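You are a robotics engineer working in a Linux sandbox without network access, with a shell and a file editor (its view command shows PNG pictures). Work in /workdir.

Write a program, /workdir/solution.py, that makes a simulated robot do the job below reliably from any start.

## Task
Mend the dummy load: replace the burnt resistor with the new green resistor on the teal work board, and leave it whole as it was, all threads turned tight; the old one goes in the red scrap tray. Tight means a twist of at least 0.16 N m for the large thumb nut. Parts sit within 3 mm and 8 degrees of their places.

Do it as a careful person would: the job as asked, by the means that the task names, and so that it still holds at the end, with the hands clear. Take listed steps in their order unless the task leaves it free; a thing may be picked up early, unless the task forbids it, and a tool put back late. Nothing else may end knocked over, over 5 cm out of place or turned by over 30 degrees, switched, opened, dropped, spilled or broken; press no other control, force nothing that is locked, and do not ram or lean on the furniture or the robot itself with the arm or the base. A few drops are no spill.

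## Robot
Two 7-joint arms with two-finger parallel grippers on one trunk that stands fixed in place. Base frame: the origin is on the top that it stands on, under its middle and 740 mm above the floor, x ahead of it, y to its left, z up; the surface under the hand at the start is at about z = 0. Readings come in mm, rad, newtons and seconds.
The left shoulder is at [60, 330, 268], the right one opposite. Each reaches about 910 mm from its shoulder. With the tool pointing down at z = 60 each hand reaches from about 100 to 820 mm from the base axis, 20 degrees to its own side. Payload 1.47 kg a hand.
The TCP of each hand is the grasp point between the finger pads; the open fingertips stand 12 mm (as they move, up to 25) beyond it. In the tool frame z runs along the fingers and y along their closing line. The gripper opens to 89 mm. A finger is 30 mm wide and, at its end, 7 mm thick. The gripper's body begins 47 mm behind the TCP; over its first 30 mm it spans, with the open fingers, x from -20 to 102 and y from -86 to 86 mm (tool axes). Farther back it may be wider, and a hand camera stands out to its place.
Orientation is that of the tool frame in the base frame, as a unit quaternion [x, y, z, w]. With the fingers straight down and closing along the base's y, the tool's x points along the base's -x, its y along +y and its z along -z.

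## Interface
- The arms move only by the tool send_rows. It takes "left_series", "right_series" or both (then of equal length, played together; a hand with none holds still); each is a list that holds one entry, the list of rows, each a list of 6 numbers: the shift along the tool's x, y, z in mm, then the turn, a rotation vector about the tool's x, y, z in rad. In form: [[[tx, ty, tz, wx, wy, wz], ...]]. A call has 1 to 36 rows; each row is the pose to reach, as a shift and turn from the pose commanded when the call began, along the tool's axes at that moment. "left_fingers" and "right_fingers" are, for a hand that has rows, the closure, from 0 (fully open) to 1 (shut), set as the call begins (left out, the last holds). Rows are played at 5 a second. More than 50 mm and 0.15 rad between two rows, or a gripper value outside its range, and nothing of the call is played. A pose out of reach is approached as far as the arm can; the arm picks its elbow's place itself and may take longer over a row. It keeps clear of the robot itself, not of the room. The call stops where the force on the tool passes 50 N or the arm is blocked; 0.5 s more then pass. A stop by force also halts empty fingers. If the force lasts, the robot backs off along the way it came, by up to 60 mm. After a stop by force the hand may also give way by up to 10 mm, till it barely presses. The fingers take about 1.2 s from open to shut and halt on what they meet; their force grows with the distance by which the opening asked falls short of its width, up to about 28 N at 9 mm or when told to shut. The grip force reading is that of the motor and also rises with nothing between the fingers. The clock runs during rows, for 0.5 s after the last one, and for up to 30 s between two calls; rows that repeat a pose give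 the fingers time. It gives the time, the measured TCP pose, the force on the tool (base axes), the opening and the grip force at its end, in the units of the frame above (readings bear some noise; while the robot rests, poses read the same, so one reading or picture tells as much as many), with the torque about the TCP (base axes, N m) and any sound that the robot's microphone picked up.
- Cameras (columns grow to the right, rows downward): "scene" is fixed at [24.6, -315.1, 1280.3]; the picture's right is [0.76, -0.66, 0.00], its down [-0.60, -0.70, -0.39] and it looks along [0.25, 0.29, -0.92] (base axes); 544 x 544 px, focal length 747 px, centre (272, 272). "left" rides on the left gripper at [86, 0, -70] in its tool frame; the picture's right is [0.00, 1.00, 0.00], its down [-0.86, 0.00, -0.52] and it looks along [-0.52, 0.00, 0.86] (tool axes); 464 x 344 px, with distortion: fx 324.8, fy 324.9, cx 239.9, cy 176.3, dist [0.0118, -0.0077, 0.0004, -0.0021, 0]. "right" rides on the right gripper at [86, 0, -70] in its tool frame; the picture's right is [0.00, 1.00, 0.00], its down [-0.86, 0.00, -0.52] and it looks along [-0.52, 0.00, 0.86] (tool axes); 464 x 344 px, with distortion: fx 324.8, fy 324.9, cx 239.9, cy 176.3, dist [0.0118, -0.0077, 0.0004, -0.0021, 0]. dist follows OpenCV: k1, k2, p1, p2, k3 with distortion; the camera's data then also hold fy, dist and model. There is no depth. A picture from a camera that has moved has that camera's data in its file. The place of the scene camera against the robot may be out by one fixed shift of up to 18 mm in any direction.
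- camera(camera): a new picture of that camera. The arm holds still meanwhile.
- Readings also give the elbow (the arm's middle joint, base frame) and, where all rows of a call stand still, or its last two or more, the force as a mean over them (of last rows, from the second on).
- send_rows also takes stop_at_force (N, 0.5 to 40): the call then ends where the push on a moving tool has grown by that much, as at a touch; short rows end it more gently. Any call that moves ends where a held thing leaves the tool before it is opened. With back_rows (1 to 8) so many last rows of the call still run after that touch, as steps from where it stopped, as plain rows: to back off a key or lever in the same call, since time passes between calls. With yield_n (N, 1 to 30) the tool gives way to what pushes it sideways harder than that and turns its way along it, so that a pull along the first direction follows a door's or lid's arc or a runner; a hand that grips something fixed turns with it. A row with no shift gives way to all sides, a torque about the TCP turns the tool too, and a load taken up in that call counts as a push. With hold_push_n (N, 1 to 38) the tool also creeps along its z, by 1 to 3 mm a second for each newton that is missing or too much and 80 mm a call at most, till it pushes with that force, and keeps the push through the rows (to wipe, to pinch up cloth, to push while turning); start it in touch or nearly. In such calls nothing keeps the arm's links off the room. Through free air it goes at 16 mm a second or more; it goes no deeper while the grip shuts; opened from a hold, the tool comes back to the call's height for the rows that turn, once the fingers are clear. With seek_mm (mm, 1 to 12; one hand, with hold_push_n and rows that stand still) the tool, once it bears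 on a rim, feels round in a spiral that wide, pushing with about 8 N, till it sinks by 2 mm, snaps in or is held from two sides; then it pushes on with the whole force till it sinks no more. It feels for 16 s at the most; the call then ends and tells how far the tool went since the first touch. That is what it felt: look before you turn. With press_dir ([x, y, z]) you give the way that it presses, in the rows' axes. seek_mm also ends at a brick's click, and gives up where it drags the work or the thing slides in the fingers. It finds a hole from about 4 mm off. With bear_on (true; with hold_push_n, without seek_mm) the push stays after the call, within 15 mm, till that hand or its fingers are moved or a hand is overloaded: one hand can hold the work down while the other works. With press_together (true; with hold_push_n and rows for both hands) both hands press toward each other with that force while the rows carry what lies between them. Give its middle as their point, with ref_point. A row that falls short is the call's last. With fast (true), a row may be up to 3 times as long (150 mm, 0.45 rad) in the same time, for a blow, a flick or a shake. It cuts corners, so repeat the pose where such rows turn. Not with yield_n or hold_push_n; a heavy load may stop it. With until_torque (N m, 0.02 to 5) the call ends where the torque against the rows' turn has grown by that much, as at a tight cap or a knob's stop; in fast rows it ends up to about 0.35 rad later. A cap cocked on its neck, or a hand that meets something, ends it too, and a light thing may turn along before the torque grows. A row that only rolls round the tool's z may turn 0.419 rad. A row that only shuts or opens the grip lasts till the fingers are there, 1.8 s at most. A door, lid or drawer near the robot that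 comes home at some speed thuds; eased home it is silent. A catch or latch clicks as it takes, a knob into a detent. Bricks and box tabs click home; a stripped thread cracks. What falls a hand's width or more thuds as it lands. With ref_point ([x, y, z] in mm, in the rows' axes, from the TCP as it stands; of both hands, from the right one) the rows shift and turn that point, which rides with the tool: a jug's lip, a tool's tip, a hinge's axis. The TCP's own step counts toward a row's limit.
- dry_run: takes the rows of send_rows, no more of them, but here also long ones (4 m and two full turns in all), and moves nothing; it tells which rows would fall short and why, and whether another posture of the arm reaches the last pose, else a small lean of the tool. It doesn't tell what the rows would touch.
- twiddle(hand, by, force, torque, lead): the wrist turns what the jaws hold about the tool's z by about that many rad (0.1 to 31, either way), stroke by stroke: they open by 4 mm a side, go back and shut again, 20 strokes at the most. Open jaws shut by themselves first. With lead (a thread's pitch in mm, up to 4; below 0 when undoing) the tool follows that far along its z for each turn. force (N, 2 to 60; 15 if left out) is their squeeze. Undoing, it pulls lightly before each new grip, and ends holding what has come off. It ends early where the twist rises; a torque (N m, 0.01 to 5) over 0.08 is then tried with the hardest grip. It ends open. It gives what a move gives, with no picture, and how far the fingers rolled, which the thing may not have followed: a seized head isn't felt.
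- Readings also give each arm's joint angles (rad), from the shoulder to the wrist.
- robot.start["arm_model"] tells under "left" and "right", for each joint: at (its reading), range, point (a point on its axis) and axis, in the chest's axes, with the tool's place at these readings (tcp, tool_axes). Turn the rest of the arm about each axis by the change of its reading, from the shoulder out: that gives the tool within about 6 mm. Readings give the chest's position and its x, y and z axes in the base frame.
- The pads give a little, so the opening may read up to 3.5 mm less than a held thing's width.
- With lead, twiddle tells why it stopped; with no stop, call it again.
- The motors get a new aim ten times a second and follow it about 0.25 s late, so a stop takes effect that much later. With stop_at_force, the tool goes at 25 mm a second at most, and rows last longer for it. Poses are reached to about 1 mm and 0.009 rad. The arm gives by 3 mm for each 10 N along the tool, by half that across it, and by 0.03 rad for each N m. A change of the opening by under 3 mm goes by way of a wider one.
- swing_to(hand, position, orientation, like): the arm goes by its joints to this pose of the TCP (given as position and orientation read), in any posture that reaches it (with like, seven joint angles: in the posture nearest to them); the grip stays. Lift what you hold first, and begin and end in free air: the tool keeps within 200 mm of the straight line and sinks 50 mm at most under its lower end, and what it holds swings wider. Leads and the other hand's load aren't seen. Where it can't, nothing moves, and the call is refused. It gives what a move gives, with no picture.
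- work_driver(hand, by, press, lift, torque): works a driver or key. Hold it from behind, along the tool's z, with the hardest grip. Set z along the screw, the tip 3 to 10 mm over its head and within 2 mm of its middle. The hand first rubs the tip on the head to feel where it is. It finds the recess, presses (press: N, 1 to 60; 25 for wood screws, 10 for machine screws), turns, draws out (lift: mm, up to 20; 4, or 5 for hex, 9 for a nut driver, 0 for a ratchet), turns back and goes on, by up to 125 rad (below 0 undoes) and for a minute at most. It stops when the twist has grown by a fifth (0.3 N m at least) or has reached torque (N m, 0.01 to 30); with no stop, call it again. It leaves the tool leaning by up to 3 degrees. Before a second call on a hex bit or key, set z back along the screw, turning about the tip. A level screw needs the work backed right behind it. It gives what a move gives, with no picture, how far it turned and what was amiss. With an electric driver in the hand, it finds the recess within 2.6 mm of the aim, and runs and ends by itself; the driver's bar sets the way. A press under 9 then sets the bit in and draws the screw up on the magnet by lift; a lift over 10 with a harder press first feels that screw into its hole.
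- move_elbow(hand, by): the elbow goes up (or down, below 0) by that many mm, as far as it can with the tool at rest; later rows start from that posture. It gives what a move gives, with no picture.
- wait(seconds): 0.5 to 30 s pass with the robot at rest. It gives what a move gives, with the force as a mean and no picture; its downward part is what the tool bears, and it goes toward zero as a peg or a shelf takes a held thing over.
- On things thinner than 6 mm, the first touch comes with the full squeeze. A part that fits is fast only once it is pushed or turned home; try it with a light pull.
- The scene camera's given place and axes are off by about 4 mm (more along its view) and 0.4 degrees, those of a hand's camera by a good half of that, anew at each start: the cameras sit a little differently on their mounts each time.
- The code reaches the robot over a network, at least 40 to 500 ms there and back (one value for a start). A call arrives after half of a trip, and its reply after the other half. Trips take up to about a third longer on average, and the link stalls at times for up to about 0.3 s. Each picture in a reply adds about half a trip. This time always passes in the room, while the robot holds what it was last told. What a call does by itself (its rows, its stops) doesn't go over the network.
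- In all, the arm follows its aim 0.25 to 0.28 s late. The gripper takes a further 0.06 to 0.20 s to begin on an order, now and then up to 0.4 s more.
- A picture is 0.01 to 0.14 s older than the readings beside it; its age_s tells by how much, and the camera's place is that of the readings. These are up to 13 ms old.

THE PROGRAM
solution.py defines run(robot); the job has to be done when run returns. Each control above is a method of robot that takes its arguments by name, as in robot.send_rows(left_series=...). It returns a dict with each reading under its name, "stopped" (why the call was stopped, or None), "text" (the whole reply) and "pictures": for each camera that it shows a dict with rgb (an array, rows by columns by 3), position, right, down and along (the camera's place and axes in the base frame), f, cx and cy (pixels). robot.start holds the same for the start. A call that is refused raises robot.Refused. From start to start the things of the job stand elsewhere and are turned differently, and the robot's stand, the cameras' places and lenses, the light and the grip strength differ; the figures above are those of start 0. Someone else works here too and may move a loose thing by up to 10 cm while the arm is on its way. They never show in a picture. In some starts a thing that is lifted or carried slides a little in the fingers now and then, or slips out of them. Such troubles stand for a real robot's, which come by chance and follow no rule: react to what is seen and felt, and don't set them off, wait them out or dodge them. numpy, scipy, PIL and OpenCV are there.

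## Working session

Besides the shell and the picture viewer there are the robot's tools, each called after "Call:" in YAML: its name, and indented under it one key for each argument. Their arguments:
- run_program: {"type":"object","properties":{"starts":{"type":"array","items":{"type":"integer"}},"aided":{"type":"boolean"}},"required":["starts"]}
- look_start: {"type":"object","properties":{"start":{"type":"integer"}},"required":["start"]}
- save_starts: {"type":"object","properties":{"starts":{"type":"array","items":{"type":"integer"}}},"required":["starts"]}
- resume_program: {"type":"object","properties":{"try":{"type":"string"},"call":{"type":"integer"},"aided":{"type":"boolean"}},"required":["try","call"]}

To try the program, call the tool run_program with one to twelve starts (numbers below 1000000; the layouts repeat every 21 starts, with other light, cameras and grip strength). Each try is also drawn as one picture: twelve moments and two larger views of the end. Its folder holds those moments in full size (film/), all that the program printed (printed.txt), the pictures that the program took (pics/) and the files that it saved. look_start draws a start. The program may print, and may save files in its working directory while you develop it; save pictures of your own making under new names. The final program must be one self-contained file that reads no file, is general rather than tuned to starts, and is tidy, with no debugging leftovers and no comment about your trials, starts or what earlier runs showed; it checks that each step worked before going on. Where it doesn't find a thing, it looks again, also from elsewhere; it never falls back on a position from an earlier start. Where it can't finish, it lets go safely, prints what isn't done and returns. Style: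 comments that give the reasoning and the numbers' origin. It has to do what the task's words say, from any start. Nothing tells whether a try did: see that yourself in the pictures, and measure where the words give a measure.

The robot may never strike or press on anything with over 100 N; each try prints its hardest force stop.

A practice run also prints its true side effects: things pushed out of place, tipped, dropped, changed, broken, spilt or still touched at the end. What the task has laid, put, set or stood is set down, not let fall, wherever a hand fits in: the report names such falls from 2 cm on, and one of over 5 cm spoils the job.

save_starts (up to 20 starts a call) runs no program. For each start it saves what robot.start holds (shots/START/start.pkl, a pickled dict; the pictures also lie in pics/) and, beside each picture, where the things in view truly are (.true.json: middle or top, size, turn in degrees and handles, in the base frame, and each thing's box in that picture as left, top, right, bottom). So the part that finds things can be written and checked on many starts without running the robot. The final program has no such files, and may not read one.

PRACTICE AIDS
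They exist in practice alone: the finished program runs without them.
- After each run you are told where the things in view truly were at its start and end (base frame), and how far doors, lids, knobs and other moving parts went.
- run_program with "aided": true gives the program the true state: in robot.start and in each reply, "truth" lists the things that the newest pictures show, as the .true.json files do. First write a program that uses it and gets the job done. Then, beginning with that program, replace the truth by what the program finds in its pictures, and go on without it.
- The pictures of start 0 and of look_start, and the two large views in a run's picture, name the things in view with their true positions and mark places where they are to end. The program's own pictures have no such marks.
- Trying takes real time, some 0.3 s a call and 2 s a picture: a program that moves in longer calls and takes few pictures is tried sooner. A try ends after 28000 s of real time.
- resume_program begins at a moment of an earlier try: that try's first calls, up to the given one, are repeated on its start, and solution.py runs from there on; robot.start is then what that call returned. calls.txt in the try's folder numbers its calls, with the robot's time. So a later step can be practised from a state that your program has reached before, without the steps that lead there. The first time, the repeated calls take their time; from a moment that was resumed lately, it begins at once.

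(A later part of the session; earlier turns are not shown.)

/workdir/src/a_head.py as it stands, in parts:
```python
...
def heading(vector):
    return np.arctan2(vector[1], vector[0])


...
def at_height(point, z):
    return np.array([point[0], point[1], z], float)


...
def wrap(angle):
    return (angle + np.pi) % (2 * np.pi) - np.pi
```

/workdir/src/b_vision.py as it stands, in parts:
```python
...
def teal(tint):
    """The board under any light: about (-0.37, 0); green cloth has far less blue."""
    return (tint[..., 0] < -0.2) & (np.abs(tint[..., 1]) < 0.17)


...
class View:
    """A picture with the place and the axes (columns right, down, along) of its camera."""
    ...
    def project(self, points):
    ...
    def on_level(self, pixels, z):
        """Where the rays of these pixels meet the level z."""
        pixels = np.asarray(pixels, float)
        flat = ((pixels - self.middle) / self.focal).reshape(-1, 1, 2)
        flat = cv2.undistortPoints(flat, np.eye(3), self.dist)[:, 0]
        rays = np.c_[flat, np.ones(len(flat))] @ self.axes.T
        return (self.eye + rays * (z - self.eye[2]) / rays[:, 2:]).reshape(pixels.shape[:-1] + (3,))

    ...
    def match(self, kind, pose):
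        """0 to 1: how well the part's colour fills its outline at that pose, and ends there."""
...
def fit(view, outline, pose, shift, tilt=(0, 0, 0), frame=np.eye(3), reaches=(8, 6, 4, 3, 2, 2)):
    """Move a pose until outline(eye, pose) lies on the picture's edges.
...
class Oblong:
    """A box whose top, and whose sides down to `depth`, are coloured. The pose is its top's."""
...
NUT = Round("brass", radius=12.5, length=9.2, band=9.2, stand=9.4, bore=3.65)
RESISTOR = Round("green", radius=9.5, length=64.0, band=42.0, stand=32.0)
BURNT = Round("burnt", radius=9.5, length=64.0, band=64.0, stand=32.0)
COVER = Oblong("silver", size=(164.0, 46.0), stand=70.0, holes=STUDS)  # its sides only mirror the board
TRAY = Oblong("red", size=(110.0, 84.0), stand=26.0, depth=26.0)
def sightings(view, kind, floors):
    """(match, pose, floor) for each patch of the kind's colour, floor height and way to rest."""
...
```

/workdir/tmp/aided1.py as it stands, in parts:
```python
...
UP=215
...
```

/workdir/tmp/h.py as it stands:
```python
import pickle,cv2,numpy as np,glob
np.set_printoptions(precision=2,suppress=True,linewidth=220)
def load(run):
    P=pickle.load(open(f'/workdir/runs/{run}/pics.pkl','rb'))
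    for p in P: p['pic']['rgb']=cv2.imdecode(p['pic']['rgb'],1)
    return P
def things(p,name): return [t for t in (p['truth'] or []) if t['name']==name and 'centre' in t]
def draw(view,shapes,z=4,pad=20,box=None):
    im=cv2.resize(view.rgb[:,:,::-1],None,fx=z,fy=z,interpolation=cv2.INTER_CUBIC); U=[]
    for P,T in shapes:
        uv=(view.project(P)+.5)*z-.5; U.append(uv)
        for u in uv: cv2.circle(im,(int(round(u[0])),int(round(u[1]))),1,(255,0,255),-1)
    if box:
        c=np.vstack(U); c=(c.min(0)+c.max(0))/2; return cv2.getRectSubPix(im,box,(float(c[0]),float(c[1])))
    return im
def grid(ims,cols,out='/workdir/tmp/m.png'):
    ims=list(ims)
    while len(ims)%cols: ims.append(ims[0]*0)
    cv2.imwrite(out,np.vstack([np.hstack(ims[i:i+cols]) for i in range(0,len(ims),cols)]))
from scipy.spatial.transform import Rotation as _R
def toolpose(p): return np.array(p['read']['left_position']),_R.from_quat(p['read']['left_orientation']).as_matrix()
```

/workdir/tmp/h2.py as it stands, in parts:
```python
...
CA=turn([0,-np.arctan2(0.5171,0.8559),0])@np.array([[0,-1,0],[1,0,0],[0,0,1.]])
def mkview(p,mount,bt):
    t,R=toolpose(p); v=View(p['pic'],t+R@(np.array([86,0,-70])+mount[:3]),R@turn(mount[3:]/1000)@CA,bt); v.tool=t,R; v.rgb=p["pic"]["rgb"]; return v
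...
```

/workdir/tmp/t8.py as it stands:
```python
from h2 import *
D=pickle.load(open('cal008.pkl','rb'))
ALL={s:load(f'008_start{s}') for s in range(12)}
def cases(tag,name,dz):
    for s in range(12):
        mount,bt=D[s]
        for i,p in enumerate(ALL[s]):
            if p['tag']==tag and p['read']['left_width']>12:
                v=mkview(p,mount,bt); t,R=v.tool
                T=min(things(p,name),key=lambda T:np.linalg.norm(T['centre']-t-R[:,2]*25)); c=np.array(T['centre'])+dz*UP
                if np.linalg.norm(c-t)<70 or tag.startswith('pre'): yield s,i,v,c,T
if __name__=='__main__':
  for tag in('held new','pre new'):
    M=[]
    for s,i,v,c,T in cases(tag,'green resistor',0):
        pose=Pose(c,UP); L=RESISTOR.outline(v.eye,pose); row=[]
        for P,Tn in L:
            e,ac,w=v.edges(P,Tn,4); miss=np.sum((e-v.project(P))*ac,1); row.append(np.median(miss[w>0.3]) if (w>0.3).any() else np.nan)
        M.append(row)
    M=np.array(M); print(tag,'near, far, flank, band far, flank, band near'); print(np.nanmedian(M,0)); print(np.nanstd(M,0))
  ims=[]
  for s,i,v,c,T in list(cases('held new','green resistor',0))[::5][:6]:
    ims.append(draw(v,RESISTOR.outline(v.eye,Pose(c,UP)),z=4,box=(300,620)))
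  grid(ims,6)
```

View /workdir/tmp/m.png

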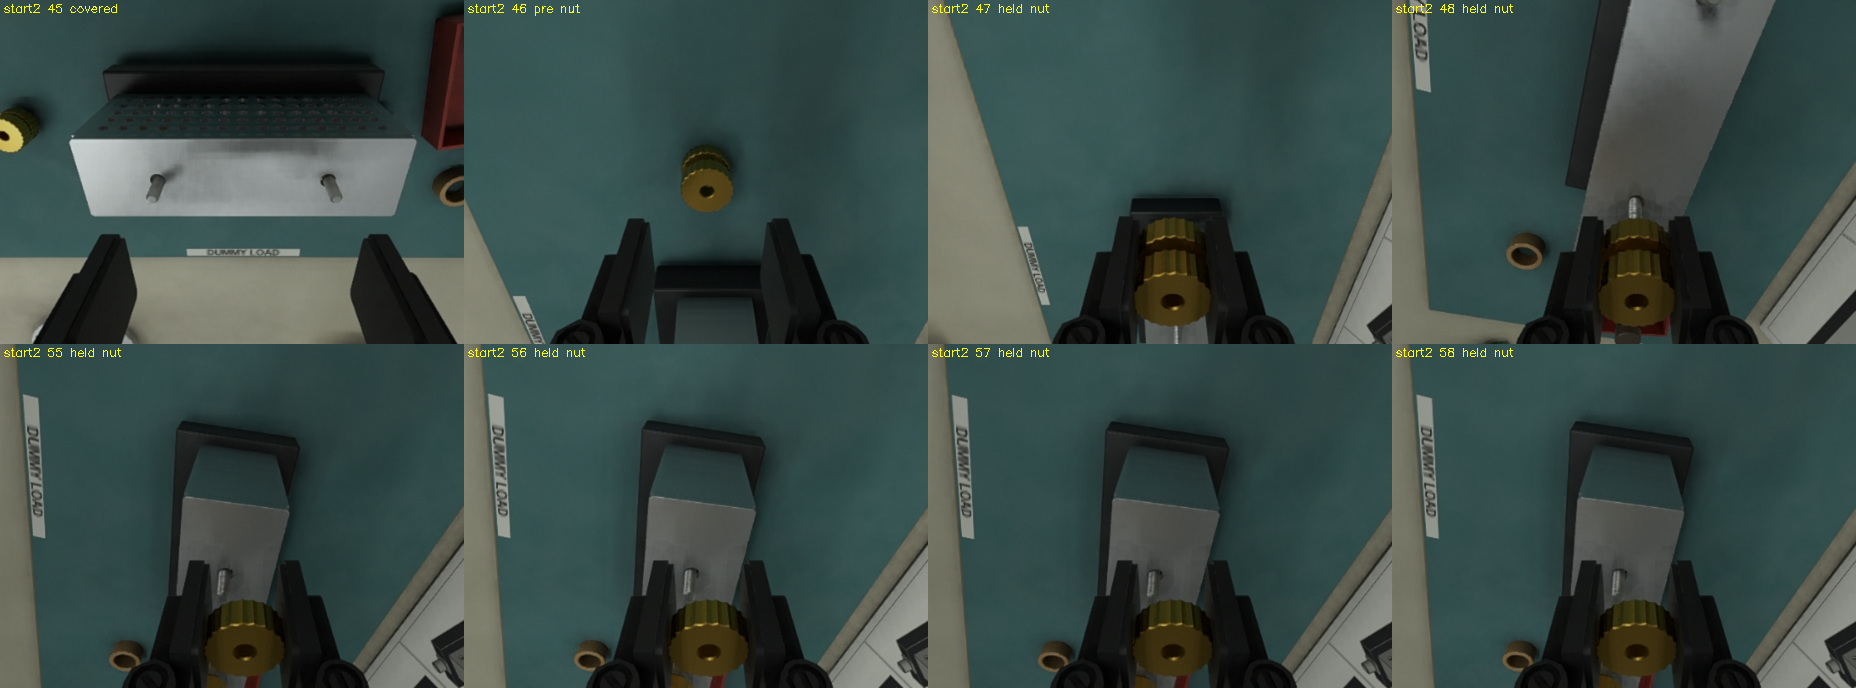

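```bash
cd /workdir/tmp; sed -i 's/length=64.0, band=42.0/length=64.0, band=46.0/' ../src/b_vision.py; cat > t10.py <<'EOF'
from t8 import *
def hover(tags,kind,name,dz,floors,shift,tilt):
    E=[]
    for s in range(12):
        mount,bt=D[s]
        for i,p in enumerate(ALL[s]):
            if p['tag'] in tags:
                v=mkview(p,mount,bt); t,R=v.tool
                TT=things(p,name)
                if not TT: print('  none true',s,i); continue
                T=min(TT,key=lambda T:gap(T['centre'],t)); c=np.array(T['centre'])+dz*UP
                S=[x for x in sightings(v,kind,floors) if gap(x[1].centre,c)<40]
                if not S: print('  not seen',s,i,c-t); continue
                m,p1,f=S[0]
                p2,q=fit(v,kind.outline,p1,shift,tilt)
                E.append(np.r_[s,i,m,q,p1.centre-c,p2.centre-c,np.degrees(wrap(2*(heading(p2.axis)-np.radians(T['yaw'])))/2) if isinstance(kind,Oblong) else p2.axis[2],np.degrees(wrap(2*(heading(p1.axis)-np.radians(T['yaw'])))/2) if isinstance(kind,Oblong) else 0])
    E=np.array(E); print(tags,len(E)); print(' mean',E[:,2:].mean(0)); print(' std ',E[:,2:].std(0)); print(' min ',E[:,2:].min(0)); print(' max ',E[:,2:].max(0))
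    bad=np.argsort(-np.abs(E[:,7:10]).max(1))[:3]; print(E[bad])
hover(['pre nut'],NUT,'large thumb nut',2.4,[9],(3,3,0),(0,0,0))
hover(['laid nut'],NUT,'large thumb nut',2.4,[9],(3,3,0),(0,0,0))
hover(['pre nuton'],NUT,'large thumb nut',2.4,[103],(3,3,0),(0,0,0))
hover(['pre new'],RESISTOR,'green resistor',0,[9],(3,3,0),(0,0,0))
hover(['pre cover'],COVER,'vented cover',35,[9],(4,4,0),(0,0,3))
hover(['laid cover'],COVER,'vented cover',35,[9],(4,4,0),(0,0,3))
hover(['covered'],COVER,'vented cover',35,[33],(4,4,0),(0,0,3))
hover(['pre cover on'],COVER,'vented cover',35,[33],(4,4,0),(0,0,3))
hover(['pre tray'],TRAY,'red scrap tray',13,[9],(4,4,0),(0,0,3))
EOF
time python3 t10.py
```

```text
  none true 2 51
  not seen 2 53 [-1.7  0.2  0. ]
  not seen 3 45 [  1.8   0.3 -79.7]
['pre nut'] 17
 mean [ 0.9   0.9   0.05 -0.31 -0.    0.1  -0.6  -0.    1.    0.  ]
 std  [0.06 0.15 0.34 2.   0.   0.26 2.47 0.   0.   0.  ]
 min  [  0.68   0.3   -0.94  -6.87  -0.    -0.41 -10.41  -0.     1.     0.  ]
 max  [0.95 0.97 0.42 1.74 0.   0.43 0.42 0.   1.   0.  ]
[[  2.    46.     0.68   0.3    0.15  -6.87   0.     0.35 -10.41   0.     1.     0.  ]
 [  0.    51.     0.89   0.97   0.26   1.01   0.     0.26  -0.47   0.     1.     0.  ]
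 [  7.    50.     0.89   0.93   0.38   1.24   0.     0.43  -0.28   0.     1.     0.  ]]
  not seen 3 16 [  0.    1.1 -91.5]
['laid nut'] 23
 mean [ 0.9   0.91  0.01 -0.17 -0.61  0.04 -0.3  -0.61  1.    0.  ]
 std  [0.05 0.13 0.39 1.38 2.86 0.29 1.61 2.86 0.   0.  ]
 min  [  0.69   0.31  -1.22  -4.22 -14.    -0.48  -7.7  -14.     1.     0.  ]
 max  [0.93 0.97 0.61 1.82 0.   0.55 0.59 0.   1.   0.  ]
[[  2.    16.     0.69   0.31   0.02  -4.22 -14.     0.06  -7.7  -14.     1.     0.  ]
 [  0.    11.     0.92   0.96   0.39  -0.54   0.     0.37   0.59   0.     1.     0.  ]
 [  5.    11.     0.92   0.96  -0.18  -0.53   0.    -0.25   0.57   0.     1.     0.  ]]
['pre nuton'] 24
 mean [ 0.88  0.95 -0.04  0.06  0.   -0.01  0.09  0.    1.    0.  ]
 std  [0.01 0.03 0.14 0.15 0.   0.16 0.16 0.   0.   0.  ]
 min  [ 0.86  0.89 -0.34 -0.25 -0.   -0.34 -0.2  -0.    1.    0.  ]
 max  [0.9  1.   0.2  0.37 0.   0.24 0.42 0.   1.   0.  ]
[[ 2.    7.    0.89  0.96 -0.01  0.37  0.    0.11  0.42  0.    1.    0.  ]
 [ 4.    7.    0.88  0.97 -0.27 -0.08  0.   -0.34 -0.    0.    1.    0.  ]
 [ 1.   12.    0.88  0.94  0.02  0.28  0.    0.06  0.32  0.    1.    0.  ]]
['pre new'] 12
 mean [ 0.86  0.83  0.34  0.15  0.    0.11 -0.06  0.    1.    0.  ]
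 std  [0.04 0.05 0.44 0.33 0.   0.19 0.2  0.   0.   0.  ]
 min  [ 0.75  0.75 -0.23 -0.37  0.   -0.16 -0.39  0.    1.    0.  ]
 max  [0.9  0.91 1.18 0.76 0.   0.4  0.27 0.   1.   0.  ]
[[ 5.   35.    0.83  0.81  0.9  -0.37  0.    0.4  -0.26  0.    1.    0.  ]
 [ 3.   35.    0.86  0.91  0.55 -0.1   0.    0.39 -0.27  0.    1.    0.  ]
 [ 0.   35.    0.86  0.78  0.8  -0.08  0.    0.1  -0.39  0.    1.    0.  ]]
['pre cover'] 12
 mean [  0.93   0.56  -0.05 -15.93   0.     0.07 -15.93   0.     0.12   0.17]
 std  [0.   0.03 0.21 1.35 0.   0.22 1.36 0.   0.1  0.32]
 min  [  0.92   0.48  -0.47 -18.65   0.    -0.43 -18.65   0.    -0.02  -0.23]
 max  [  0.94   0.58   0.23 -13.87   0.     0.32 -13.86   0.     0.33   0.91]
[[  7.    40.     0.93   0.57   0.14 -18.65   0.     0.14 -18.65   0.     0.09  -0.21]
 [  2.    41.     0.93   0.58  -0.47 -17.39   0.    -0.43 -17.39   0.     0.21   0.13]
 [  3.    40.     0.93   0.58   0.23 -17.22   0.     0.32 -17.22   0.     0.1    0.12]]
['laid cover'] 12
 mean [  0.94   0.65  -0.08 -11.41  -0.     0.08  -7.58  -0.     0.1    0.24]
 std  [0.   0.02 0.22 1.63 0.   0.22 1.96 0.   0.12 0.31]
 min  [  0.93   0.59  -0.42 -14.    -0.    -0.34 -14.    -0.    -0.05  -0.07]
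 max  [ 0.94  0.67  0.29 -8.5   0.    0.47 -6.57  0.    0.36  0.8 ]
[[  3.    22.     0.94   0.59   0.17 -14.     0.     0.25 -14.     0.     0.11   0.12]
 [  4.    22.     0.94   0.65  -0.42  -8.5    0.    -0.09  -7.37   0.     0.18   0.72]
 [  5.    22.     0.93   0.65  -0.18 -10.93   0.     0.09  -7.34   0.     0.21   0.71]]
  not seen 10 44 [ 135.1 -170.5  -95.9]
['covered'] 9
 mean [0.94 0.85 2.63 2.49 2.67 2.18 3.02 2.67 0.04 0.01]
 std  [0.13 0.22 7.19 7.31 7.54 6.41 8.72 7.54 0.24 0.39]
 min  [ 0.57  0.24 -0.28 -0.48  0.   -0.41 -0.3   0.   -0.41 -0.8 ]
 max  [ 0.99  0.94 22.94 23.15 24.   20.32 27.68 24.    0.42  0.45]
[[ 9.   45.    0.57  0.24 22.94 23.15 24.   20.32 27.68 24.   -0.41 -0.8 ]
 [ 8.   44.    0.98  0.93  0.01  0.07  0.   -0.08  0.42  0.    0.03  0.02]
 [ 0.   44.    0.97  0.92 -0.28 -0.27  0.   -0.41 -0.3   0.    0.42  0.45]]
['pre cover on'] 12
 mean [  0.93   0.57  -0.37 -19.7    0.     0.04 -20.91   0.     0.04  -0.02]
 std  [0.01 0.01 0.17 1.17 0.   0.16 2.33 0.   0.12 0.14]
 min  [  0.91   0.56  -0.61 -21.77   0.    -0.14 -24.64   0.    -0.08  -0.22]
 max  [  0.94   0.59   0.12 -18.31   0.     0.47 -18.31   0.     0.32   0.3 ]
[[  3.    17.     0.93   0.58  -0.39 -21.05   0.    -0.13 -24.64   0.    -0.07  -0.22]
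 [  4.    17.     0.93   0.57  -0.57 -19.26   0.    -0.04 -24.18   0.     0.2    0.13]
 [  5.    17.     0.93   0.56  -0.27 -19.83   0.     0.14 -23.87   0.     0.06  -0.01]]
['pre tray'] 12
 mean [ 0.95  0.96  0.48  0.11  0.    0.09 -0.1   0.    0.03  0.03]
 std  [0.01 0.04 0.27 0.94 0.   0.24 0.34 0.   0.28 0.3 ]
 min  [ 0.94  0.87  0.18 -1.5   0.   -0.22 -0.7   0.   -0.41 -0.55]
 max  [0.96 1.   1.16 1.4  0.   0.51 0.52 0.   0.41 0.46]
[[ 2.   29.    0.96  1.    0.24 -0.39  0.    0.09 -0.7   0.   -0.41 -0.32]
 [ 7.   29.    0.94  0.87  0.37 -1.5   0.   -0.2  -0.54  0.   -0.23 -0.55]
 [ 1.   29.    0.94  1.    0.72  1.02  0.   -0.17  0.52  0.    0.24  0.31]]
real	0m8.019s
user	0m7.611s
sys	0m0.753s
```

```bash
cd /workdir/tmp; cat > t11.py <<'EOF'
from t8 import *
import json
for s in range(20):
    st=pickle.load(open(f'../shots/{s}/start.pkl','rb')); p=st['pictures']['scene']
    v=View(p,np.array(p['position'],float),np.array([p['right'],p['down'],p['along']],float).T)
    m=cv2.morphologyEx(teal(v.tint).astype(np.uint8),cv2.MORPH_OPEN,np.ones((5,5),np.uint8))
    P=v.on_level(np.argwhere(m)[:,::-1],9)
    T=json.load(open(glob.glob(f'../shots/{s}/pics/*scene*.true.json')[0])); T=T if isinstance(T,list) else T.get('things',T)
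    b=[t for t in T if 'board' in t['name']]
    lo,hi=np.percentile(P,[2,98],axis=0)
    c=np.array(b[0].get('centre',b[0].get('top')))
    print(s,len(P),c[:2],(np.median(P,0)-c)[:2].round(),((lo+hi)/2-c)[:2].round(),(hi-lo)[:2].round(),[(t['name'][:14],t.get('foot_top_z',[0,0])[1],np.round(np.array(t['centre'][:2])-c[:2]).astype(int).tolist(),[int(x) for x in t['size'][:2]]) for t in T if 'centre' in t and not any(k in t['name'] for k in('board','nut','resis','cover','tray'))] if s<6 else '')
print(st['arm_model']['left']['range'])
EOF
python3 t11.py | cut -c1-420
```

```text
Traceback (most recent call last):
  File "/workdir/tmp/t11.py", line 12, in <module>
    print(s,len(P),c[:2],(np.median(P,0)-c)[:2].round(),((lo+hi)/2-c)[:2].round(),(hi-lo)[:2].round(),[(t['name'][:14],t.get('foot_top_z',[0,0])[1],np.round(np.array(t['centre'][:2])-c[:2]).astype(int).tolist(),[int(x) for x in t['size'][:2]]) for t in T if 'centre' in t and not any(k in t['name'] for k in('board','nut','resis','cover','tray'))] if s<6 else '')
                                                                                                                                                                                                                                    ~^^^^^^^^
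KeyError: 'size'
```

```bash
cd /workdir/tmp; cat > t12.py <<'EOF'
from t8 import *
ims=[]
for s in range(12):
    mount,bt=D[s]; P=ALL[s]
    c=np.array(things(P[2],'vented cover')[0]['centre'],float); load=Pose(at_height(c,33),np.array([0,1.,0]))
    p=[p for p in P if p['tag']=='open'][1]; v=mkview(p,mount,bt)
    pts=np.array([load.centre+[a,b,0] for a in(-30,-22,22,30) for b in range(-80,81,10)]); px=np.rint(v.project(pts)).astype(int)
    t=(v.tint-bt)[px[:,1],px[:,0]]; print(s,np.percentile(t,[3,50,97],axis=0).T.round(2).tolist())
    if s in(0,3,7,9): 
        ims.append(cv2.resize(v.rgb[60:260,80:400,::-1],None,fx=2.5,fy=2.5,interpolation=cv2.INTER_CUBIC))
        p=[p for p in P if p['tag']=='empty'][1]; ims.append(cv2.resize(p['pic']['rgb'][60:260,40:360,::-1],None,fx=2.5,fy=2.5,interpolation=cv2.INTER_CUBIC))
grid(ims[:6],2)
EOF
python3 t12.py
```

```text
0 [[0.34, 0.36, 0.37], [-0.02, 0.0, 0.02], [-1.12, -0.73, -0.42]]
1 [[0.34, 0.36, 0.37], [-0.02, 0.0, 0.02], [-1.17, -0.79, -0.46]]
2 [[0.34, 0.36, 0.38], [-0.01, 0.01, 0.03], [-1.07, -0.73, -0.48]]
3 [[0.35, 0.36, 0.37], [-0.01, 0.01, 0.02], [-1.14, -0.8, -0.54]]
4 [[0.35, 0.36, 0.37], [-0.01, 0.01, 0.02], [-1.01, -0.65, -0.3]]
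5 [[0.34, 0.36, 0.37], [-0.01, 0.01, 0.02], [-1.03, -0.66, -0.33]]
6 [[0.34, 0.36, 0.37], [-0.02, 0.0, 0.02], [-1.2, -0.71, -0.31]]
7 [[0.34, 0.36, 0.37], [-0.01, 0.01, 0.03], [-1.3, -0.87, -0.47]]
8 [[0.35, 0.36, 0.37], [-0.01, 0.01, 0.02], [-1.1, -0.71, -0.35]]
9 [[0.35, 0.36, 0.38], [-0.03, 0.0, 0.02], [-1.14, -0.79, -0.45]]
10 [[0.34, 0.36, 0.37], [-0.01, 0.01, 0.02], [-1.15, -0.79, -0.44]]
11 [[0.34, 0.36, 0.37], [-0.01, 0.0, 0.02], [-1.08, -0.81, -0.47]]
```

View /workdir/tmp/m.png

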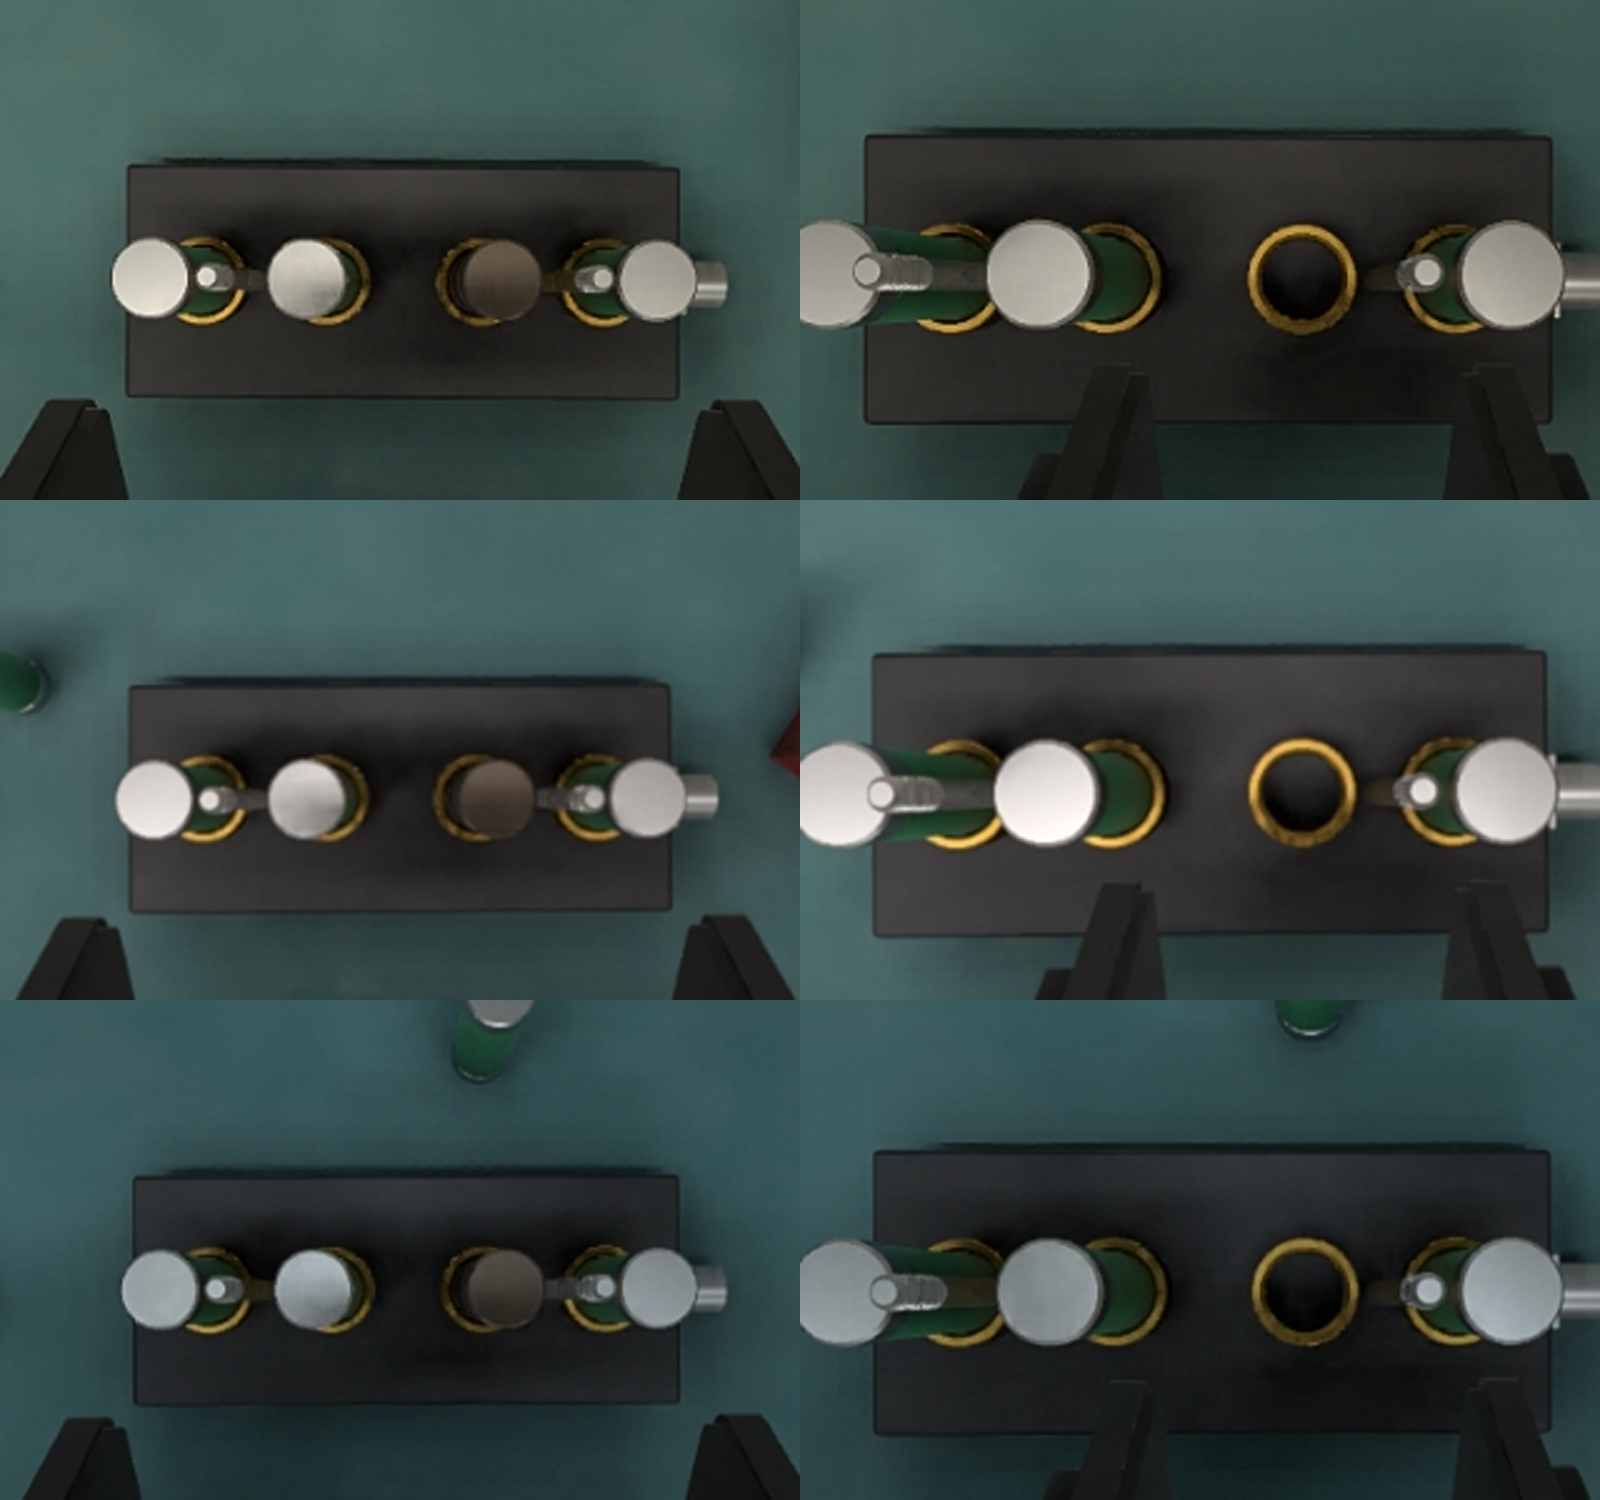

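```bash
cd /workdir/tmp; sed -i "s/\[int(x) for x in t\['size'\]\[:2\]\]/[int(x) for x in t.get('size',[0,0])[:2]]/" t11.py; python3 t11.py | cut -c1-420
```

```text
0 30558 [374.  86.] [-46.  59.] [ 0. 14.] [297. 530.] [('dummy load bas', 119.0, [-10, -8], [196, 76]), ('green t-shirt', 0, [-46, -454], [0, 0]), ('dummy load lea', 265.0, [287, -12], [420, 193])]
1 44466 [374.  36.] [-27.   5.] [5. 2.] [300. 556.] [('green t-shirt', 0, [-45, -454], [0, 0]), ('dummy load bas', 119.0, [-10, -8], [196, 76]), ('dummy load lea', 265.0, [290, -8], [420, 193])]
2 32661 [374. 136.] [ -4. -30.] [ 15. -37.] [303. 485.] [('orange t-shirt', 0, [-96, 462], [0, 0]), ('dummy load lea', 265.0, [278, -23], [420, 193]), ('folded blue t-', 39.0, [209, 451], [286, 372]), ('dummy load bas', 119.0, [-10, -8], [196, 76]), ('folded blue t-', 20.0, [214, 457], [286, 372])]
3 74307 [374. 136.] [-23.  12.] [6. 6.] [306. 562.] [('dummy load lea', 265.0, [280, -18], [420, 193]), ('dummy load bas', 119.0, [-10, -8], [196, 76]), ('orange t-shirt', 0, [-96, 462], [0, 0]), ('folded blue t-', 39.0, [209, 451], [286, 372]), ('green t-shirt', 0, [-46, -454], [0, 0]), ('folded blue t-', 20.0, [214, 457], [286, 372])]
4 53454 [374.  36.] [-3.  2.] [ -1. -20.] [299. 551.] [('dummy load bas', 119.0, [-10, -8], [196, 76]), ('dummy load lea', 265.0, [281, 10], [420, 193]), ('green t-shirt', 0, [-45, -454], [0, 0]), ('orange t-shirt', 0, [-96, 462], [0, 0]), ('folded blue t-', 39.0, [208, 451], [286, 372])]
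5 46365 [374.  36.] [  5. 136.] [ 7. -0.] [303. 539.] [('dummy load bas', 119.0, [-10, -8], [196, 76]), ('dummy load lea', 265.0, [280, 41], [420, 193]), ('orange t-shirt', 0, [-96, 462], [0, 0]), ('green t-shirt', 0, [-45, -454], [0, 0])]
6 63686 [374.  36.] [-44.  23.] [-7.  0.] [305. 560.] 
7 57778 [374. -14.] [24. 68.] [ 12. -20.] [299. 513.] 
8 40681 [374.  36.] [-1. 40.] [6. 0.] [297. 550.] 
9 34495 [374.  36.] [-25.  38.] [-0.  6.] [294. 550.] 
10 42907 [324.  36.] [21. 18.] [ 15. -13.] [304. 554.] 
11 44019 [324.  36.] [-20.  45.] [ 3. -5.] [304. 559.] 
12 83623 [374. 136.] [-30.  26.] [4. 4.] [309. 559.] 
13 56179 [374.  86.] [-30.  60.] [1. 9.] [301. 556.] 
14 41684 [374. 136.] [-29. -32.] [7. 4.] [305. 557.] 
15 83835 [324.  36.] [-9. 42.] [12.  5.] [305. 560.] 
16 50530 [374. 136.] [-29.  30.] [-10.  -0.] [298. 560.] 
17 31895 [374.  36.] [-46.  29.] [-0. -2.] [291. 541.] 
18 81215 [374. 136.] [-25.  31.] [11.  1.] [309. 566.] 
19 51262 [374.  36.] [-10.  49.] [-2. -4.] [299. 552.] 
[[-3.05433, 3.05433], [-2.02458, 2.05949], [-3.05433, 3.05433], [-0.05236, 3.15905], [-3.05433, 3.05433], [-1.65806, 3.10669], [-3.05433, 3.05433]]
```

```bash
cd /workdir/tmp; cat > t13.py <<'EOF'
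from t8 import *
COLOURS['black']=lambda r,b,light:(np.abs(r-0.36)<0.08)&(np.abs(b)<0.07)&(light<-0.2)
BASE=Oblong('black',BASE_SIZE,24.,24.)
for tag,k in(('open',0),('open',1),('empty',0),('mended',0),('covered',0),('cal',0),('end',0)):
    E=[]
    for s in range(12):
        mount,bt=D[s]; P=ALL[s]
        c=np.array(things(P[2],'vented cover')[0]['centre'],float); load=Pose(at_height(c,33),np.array([0,1.,0]))
        pp=[p for p in P if p['tag']==tag]
        if not pp: continue
        v=mkview(pp[k],mount,bt)
        S=sightings(v,BASE,[9])
        m,p1=(S[0][0],S[0][1]) if S else (0,Pose(np.zeros(3),UP))
        p2,q=fit(v,BASE.outline,Pose(load.centre+[1.5,-1.5,0],load.axis),(4,4,0),(0,0,3))
        g=[v.match(RESISTOR,Pose(load.centre+o*load.axis+32*UP,UP)) for o in SOCKETS]
        E.append(np.r_[m,(p1.centre-load.centre)[:2],q,(p2.centre-load.centre)[:2],np.degrees(heading(p2.axis))-90,g,v.match(BURNT,Pose(load.centre-24*load.axis+32*UP,UP))])
    E=np.array(E); print(tag,k,len(E)); print(' mean',E.mean(0)); print(' std ',E.std(0)); print(' min ',E.min(0)); print(' max ',E.max(0))
EOF
python3 t13.py
```

```text
open 0 12
 mean [   0.57 -141.63  -14.45    0.55   -1.55   -0.12    0.12    0.72    0.      0.71    0.72    0.6 ]
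 std  [  0.12 130.26 147.89   0.06   0.34   0.37   0.06   0.04   0.     0.04   0.03   0.01]
 min  [   0.45 -268.16 -203.01    0.47   -2.03   -0.47   -0.02    0.63    0.      0.61    0.67    0.58]
 max  [  0.76  12.78 206.95   0.68  -1.01   0.87   0.23   0.78   0.     0.76   0.78   0.63]
open 1 12
 mean [ 0.6  -1.77  0.4   0.54  1.18 -0.04  0.08  0.3   0.    0.    0.28  0.64]
 std  [0.09 6.5  0.42 0.07 1.05 0.47 0.31 0.03 0.   0.   0.02 0.01]
 min  [  0.29 -23.31  -0.36   0.41  -1.22  -0.94  -0.71   0.22   0.     0.     0.25   0.62]
 max  [0.64 0.44 1.1  0.69 2.22 0.83 0.48 0.34 0.   0.   0.32 0.66]
empty 0 12
 mean [   0.53 -140.89   55.89    0.57   -1.47    0.27    0.12    0.68    0.      0.76    0.75    0.49]
 std  [  0.06 127.47  50.09   0.05   0.3    0.35   0.06   0.04   0.     0.03   0.02   0.01]
 min  [   0.47 -258.48   -3.71    0.51   -1.89   -0.47    0.03    0.59    0.      0.7     0.72    0.47]
 max  [  0.66  10.25 108.46   0.64  -0.83   0.77   0.2    0.77   0.     0.8    0.79   0.51]
mended 0 12
 mean [   0.52 -157.76   44.84    0.57   -1.42   -0.2     0.15    0.72    0.73    0.72    0.73    0.06]
 std  [  0.06 120.71  86.42   0.06   0.23   0.37   0.08   0.05   0.04   0.04   0.03   0.01]
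 min  [   0.44 -253.18 -103.68    0.47   -1.95   -0.66    0.03    0.62    0.62    0.63    0.68    0.05]
 max  [  0.64  13.43 132.41   0.66  -1.14   0.62   0.31   0.81   0.77   0.75   0.79   0.07]
covered 0 10
 mean [   0.2  -257.79  -42.03    0.24   -0.28   -0.11    0.2     0.16    0.16    0.16    0.16    0.14]
 std  [  0.25 147.7   94.28   0.17   0.7    0.37   0.4    0.32   0.32   0.32   0.31   0.06]
 min  [   0.   -364.   -173.39    0.08   -1.66   -0.58   -0.13    0.      0.      0.      0.      0.05]
 max  [  0.56  12.23 171.17   0.55   0.38   0.64   1.01   0.8    0.81   0.8    0.79   0.21]
cal 0 12
 mean [   0.14 -300.57  -48.57    0.46    6.75   -0.1    -0.87    0.      0.      0.      0.      0.36]
 std  [  0.24 101.17  82.46   0.13   1.51   0.77   1.34   0.     0.     0.     0.     0.05]
 min  [   0.   -364.   -162.74    0.27    3.84   -1.56   -3.2     0.      0.      0.      0.      0.24]
 max  [   0.58 -121.91  159.34    0.66    8.1     1.34    0.17    0.      0.      0.      0.      0.44]
end 0 8
 mean [   0.54 -320.42   72.22    0.38    0.34   -0.82    0.07    0.07    0.08    0.08    0.08    0.04]
 std  [  0.21  21.42 101.69   0.16   1.28   2.09   0.9    0.18   0.22   0.21   0.21   0.02]
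 min  [   0.   -364.   -119.7     0.15   -1.69   -6.27   -1.83    0.      0.      0.      0.      0.02]
 max  [   0.69 -292.69  143.75    0.66    2.39    0.67    1.65    0.55    0.65    0.64    0.63    0.07]
```

```bash
cd /workdir/tmp; cat > t14.py <<'EOF'
from t8 import *
for s in range(0,20):
    st=pickle.load(open(f'../shots/{s}/start.pkl','rb')); p=st['pictures']['left']
    t=np.array(st['left_position']); R=Rotation.from_quat(st['left_orientation']).as_matrix()
    A=np.array([p['right'],p['down'],p['along']],float).T
    if s<8: print(s,R.T@(np.array(p['position'])-t),Rotation.from_matrix(R.T@A@CA.T).as_rotvec()*1000,round(p['f'],1),p['cx'],p['cy'])
ims=[]
for s in (0,3,7):
    mount,bt=D[s]; P=ALL[s]
    for tag,k in(('open',2),('pre burnt',0),('laid burnt',0),('held burnt',0)):
        v=mkview([p for p in P if p['tag']==tag][k],mount,bt); r,b,l=np.moveaxis(v.tint-bt,-1,0)
        m=(r>0.40)&(r<0.8)&(b>-0.35)&(b<-0.02)&(l<0.15)
        im=(255*(v.rgb/255.)**0.6).astype(np.uint8)[:,:,::-1].copy(); im[m]=im[m]//2+np.array([100,0,120],np.uint8); ims.append(im)
grid(ims,4)
EOF
python3 t14.py
```

```text
0 [ 83.8  -0.9 -69.2] [ 0.33  0.   -0.55] 324.8 239.9 176.3
1 [ 84.3  -0.4 -69.6] [-1.11 -0.53 -1.02] 324.8 239.9 176.3
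2 [ 83.8  -0.7 -69.1] [-0.88 -0.22 -1.69] 324.8 239.9 176.3
3 [ 83.8   0.  -69.3] [ 0.68 -0.17 -0.3 ] 324.8 239.9 176.3
4 [ 87.4    0.57 -69.3 ] [-0.13 -1.25  1.31] 324.8 239.9 176.3
5 [ 85.6  -1.4 -69.3] [ 0.83  0.   -0.67] 324.8 239.9 176.3
6 [ 87.6  -0.4 -69.3] [-1.5   1.58 -0.21] 324.8 239.9 176.3
7 [ 85.4  -1.7 -69.5] [ 0.12  0.81 -0.61] 324.8 239.9 176.3
```

View /workdir/tmp/m.png

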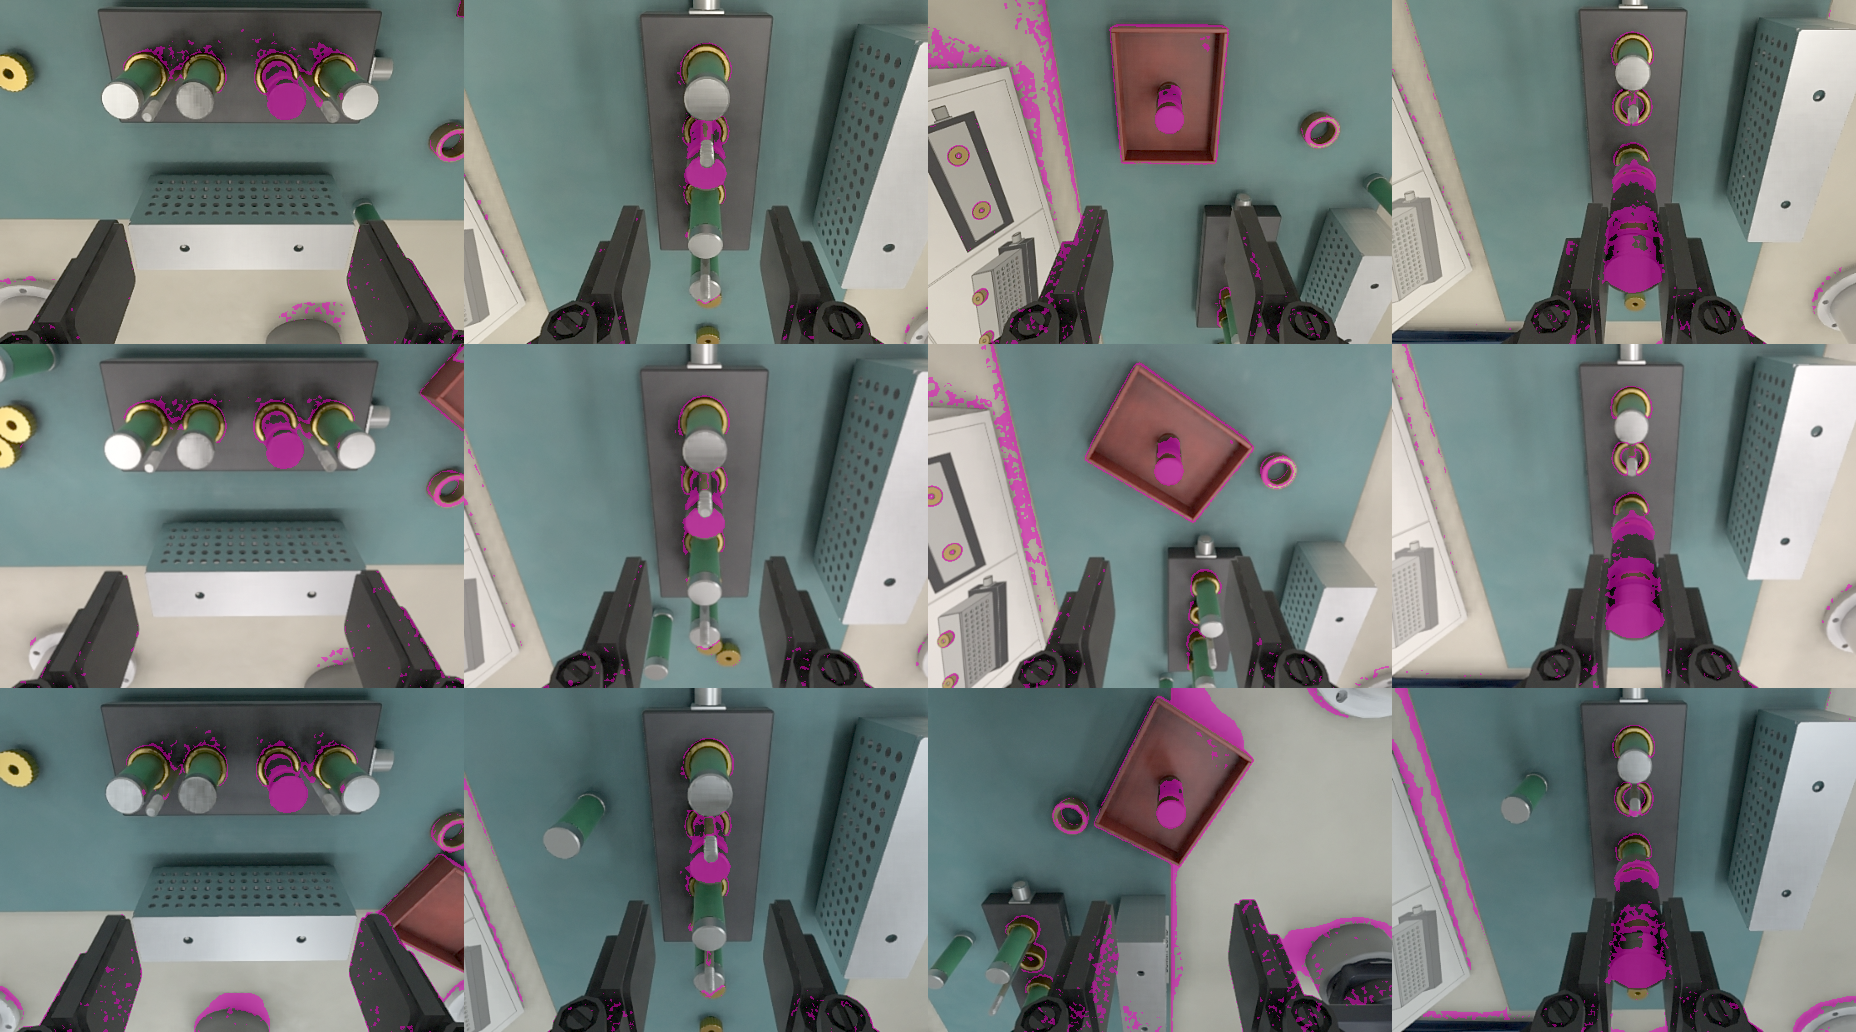

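Call:
save_starts:
  starts: [22,107,5003,99999,424243,777777]

```text
shots/22: start.pkl, pics/000_scene.true.json, pics/000_right.true.json, pics/000_left.true.json
shots/107: start.pkl, pics/000_scene.true.json, pics/000_right.true.json, pics/000_left.true.json
shots/5003: start.pkl, pics/000_scene.true.json, pics/000_right.true.json, pics/000_left.true.json
shots/99999: start.pkl, pics/000_scene.true.json, pics/000_right.true.json, pics/000_left.true.json
shots/424243: start.pkl, pics/000_scene.true.json, pics/000_right.true.json, pics/000_left.true.json
shots/777777: start.pkl, pics/000_scene.true.json, pics/000_right.true.json, pics/000_left.true.json
```

```bash
cd /workdir/tmp; cat > t15.py <<'EOF'
from h2 import *
for s in list(range(8,20))+[22,107,5003,99999,424243,777777]:
    st=pickle.load(open(f'../shots/{s}/start.pkl','rb')); p=st['pictures']['left']
    t=np.array(st['left_position']); R=Rotation.from_quat(st['left_orientation']).as_matrix()
    A=np.array([p['right'],p['down'],p['along']],float).T
    q=st['pictures']['scene']
    print(s,s%21,R.T@(np.array(p['position'])-t),(Rotation.from_matrix(R.T@A@CA.T).as_rotvec()*1000).round(),round(p['f'],1),p['cx'],p['cy'],p['rgb'].shape,t,st['left_orientation'],st['chest position'],np.round(q['position']),round(q['f']))
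print(st['arm_model']['left']['point'][:2])
EOF
python3 t15.py
```

```text
8 8 [ 85.6  -1.3 -69.2] [ 0. -0. -1.] 324.8 239.9 176.3 (344, 464, 3) [389.6 250.  324.8] [0.0, 1.0, 0.0, 0.0] [0.0, 0.1, 268.0] [135. 176. 980.] 535
9 9 [ 86.2  -1.5 -69.2] [ 2.  1. -1.] 324.8 239.9 176.3 (344, 464, 3) [363.7 145.4 374.2] [0.0, 1.0, 0.0, 0.0] [-0.0, 0.1, 268.1] [ -13. -146. 1334.] 747
10 10 [ 86.4  -1.3 -69.6] [-1.  0. -0.] 324.8 239.9 176.3 (344, 464, 3) [404.6 224.7 334.4] [0.0, 1.0, 0.0, 0.0] [0.1, 0.0, 268.1] [ -84.   -3. 1308.] 747
11 11 [ 85.9  -1.4 -69.6] [-0. -1. -1.] 324.8 239.9 176.3 (344, 464, 3) [347.6 180.3 378. ] [0.0, 1.0, 0.0, 0.0] [-0.1, 0.1, 267.8] [-135.  153. 1248.] 747
12 12 [ 85.4   1.4 -69.5] [-0.  1. -0.] 324.8 239.9 176.3 (344, 464, 3) [345.5 307.8 359.1] [0.0, 1.0, 0.0, 0.0] [-0.1, -0.2, 268.0] [ 29.  62. 912.] 747
13 13 [ 84.56   1.47 -69.57] [-2. -1. -0.] 324.8 239.9 176.3 (344, 464, 3) [391.7 246.  341.1] [-0.001, 1.0, 0.0, 0.001] [0.1, 0.2, 267.9] [ 32. 132. 933.] 633
14 14 [ 83.9   0.2 -69.5] [ 0.  1. -1.] 324.8 239.9 176.3 (344, 464, 3) [324.1 219.4 366.9] [0.0, 1.0, 0.0, 0.0] [0.1, -0.1, 267.9] [ 116.   68. 1014.] 600
15 15 [ 87.36   0.97 -69.27] [-0.  0. -1.] 324.8 239.9 176.3 (344, 464, 3) [392.6 244.8 340.6] [-0.001, 1.0, 0.0, 0.001] [-0.0, 0.1, 268.0] [112.  14. 964.] 744
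16 16 [ 87.2   1.  -69.2] [-0. -0.  0.] 324.8 239.9 176.3 (344, 464, 3) [376.9 268.7 300.3] [0.0, 1.0, 0.0, 0.0] [-0.1, 0.1, 268.1] [ 77. 209. 969.] 589
17 17 [ 84.2  -1.1 -69.2] [ 0.  0. -1.] 324.8 239.9 176.3 (344, 464, 3) [355.9 163.3 346.7] [0.0, 1.0, 0.0, 0.0] [0.0, 0.1, 268.0] [ -12.  -82. 1350.] 747
18 18 [ 85.92   1.84 -69.34] [ 0.  3. -0.] 324.8 239.9 176.3 (344, 464, 3) [416.4 334.3 281.1] [0.0, 1.0, 0.001, 0.002] [-0.1, 0.2, 268.0] [ 39.  95. 897.] 718
19 19 [ 85.67  -1.63 -69.17] [1. 2. 2.] 324.8 239.9 176.3 (344, 464, 3) [396.5 238.5 327.4] [-0.001, 1.0, 0.0, 0.001] [-0.1, -0.2, 268.0] [154. 111. 988.] 617
22 1 [ 85.6   2.1 -68.9] [1. 1. 0.] 324.8 239.9 176.3 (344, 464, 3) [420.5 193.2 275. ] [0.0, 1.0, 0.0, 0.0] [-0.1, -0.1, 268.1] [ -60.   25. 1324.] 747
107 2 [ 87.2  -0.2 -69.2] [-1. -1. -1.] 324.8 239.9 176.3 (344, 464, 3) [438.  448.3 375.6] [0.0, 1.0, 0.0, 0.0] [0.1, 0.0, 267.9] [112. 100. 983.] 654
5003 5 [ 83.8  -0.7 -69.2] [-0.  0. -0.] 324.8 239.9 176.3 (344, 464, 3) [440.8 141.  288. ] [0.0, 1.0, 0.0, 0.0] [0.1, 0.0, 267.8] [  7.  48. 973.] 632
99999 18 [ 86.     1.57 -69.8 ] [-0.  1.  1.] 324.8 239.9 176.3 (344, 464, 3) [427.  341.5 274.9] [-0.001, 1.0, 0.0, 0.0] [0.0, -0.1, 268.1] [106. 736. 566.] 747
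424243 1 [ 86.4  -2.1 -69.4] [ 0. -1. -2.] 324.8 239.9 176.3 (344, 464, 3) [371.1 125.1 369.9] [0.0, 1.0, 0.0, 0.0] [-0.1, 0.1, 267.9] [  43. -118.  990.] 591
777777 0 [ 87.1   0.8 -69.1] [ 1. -0. -0.] 324.8 239.9 176.3 (344, 464, 3) [354.3 166.9 378.7] [0.0, 1.0, 0.0, 0.0] [0.1, -0.0, 267.9] [148.  -6. 999.] 560
[[60.0, 330.0, 0.0], [60.0, 330.0, 0.0]]
```

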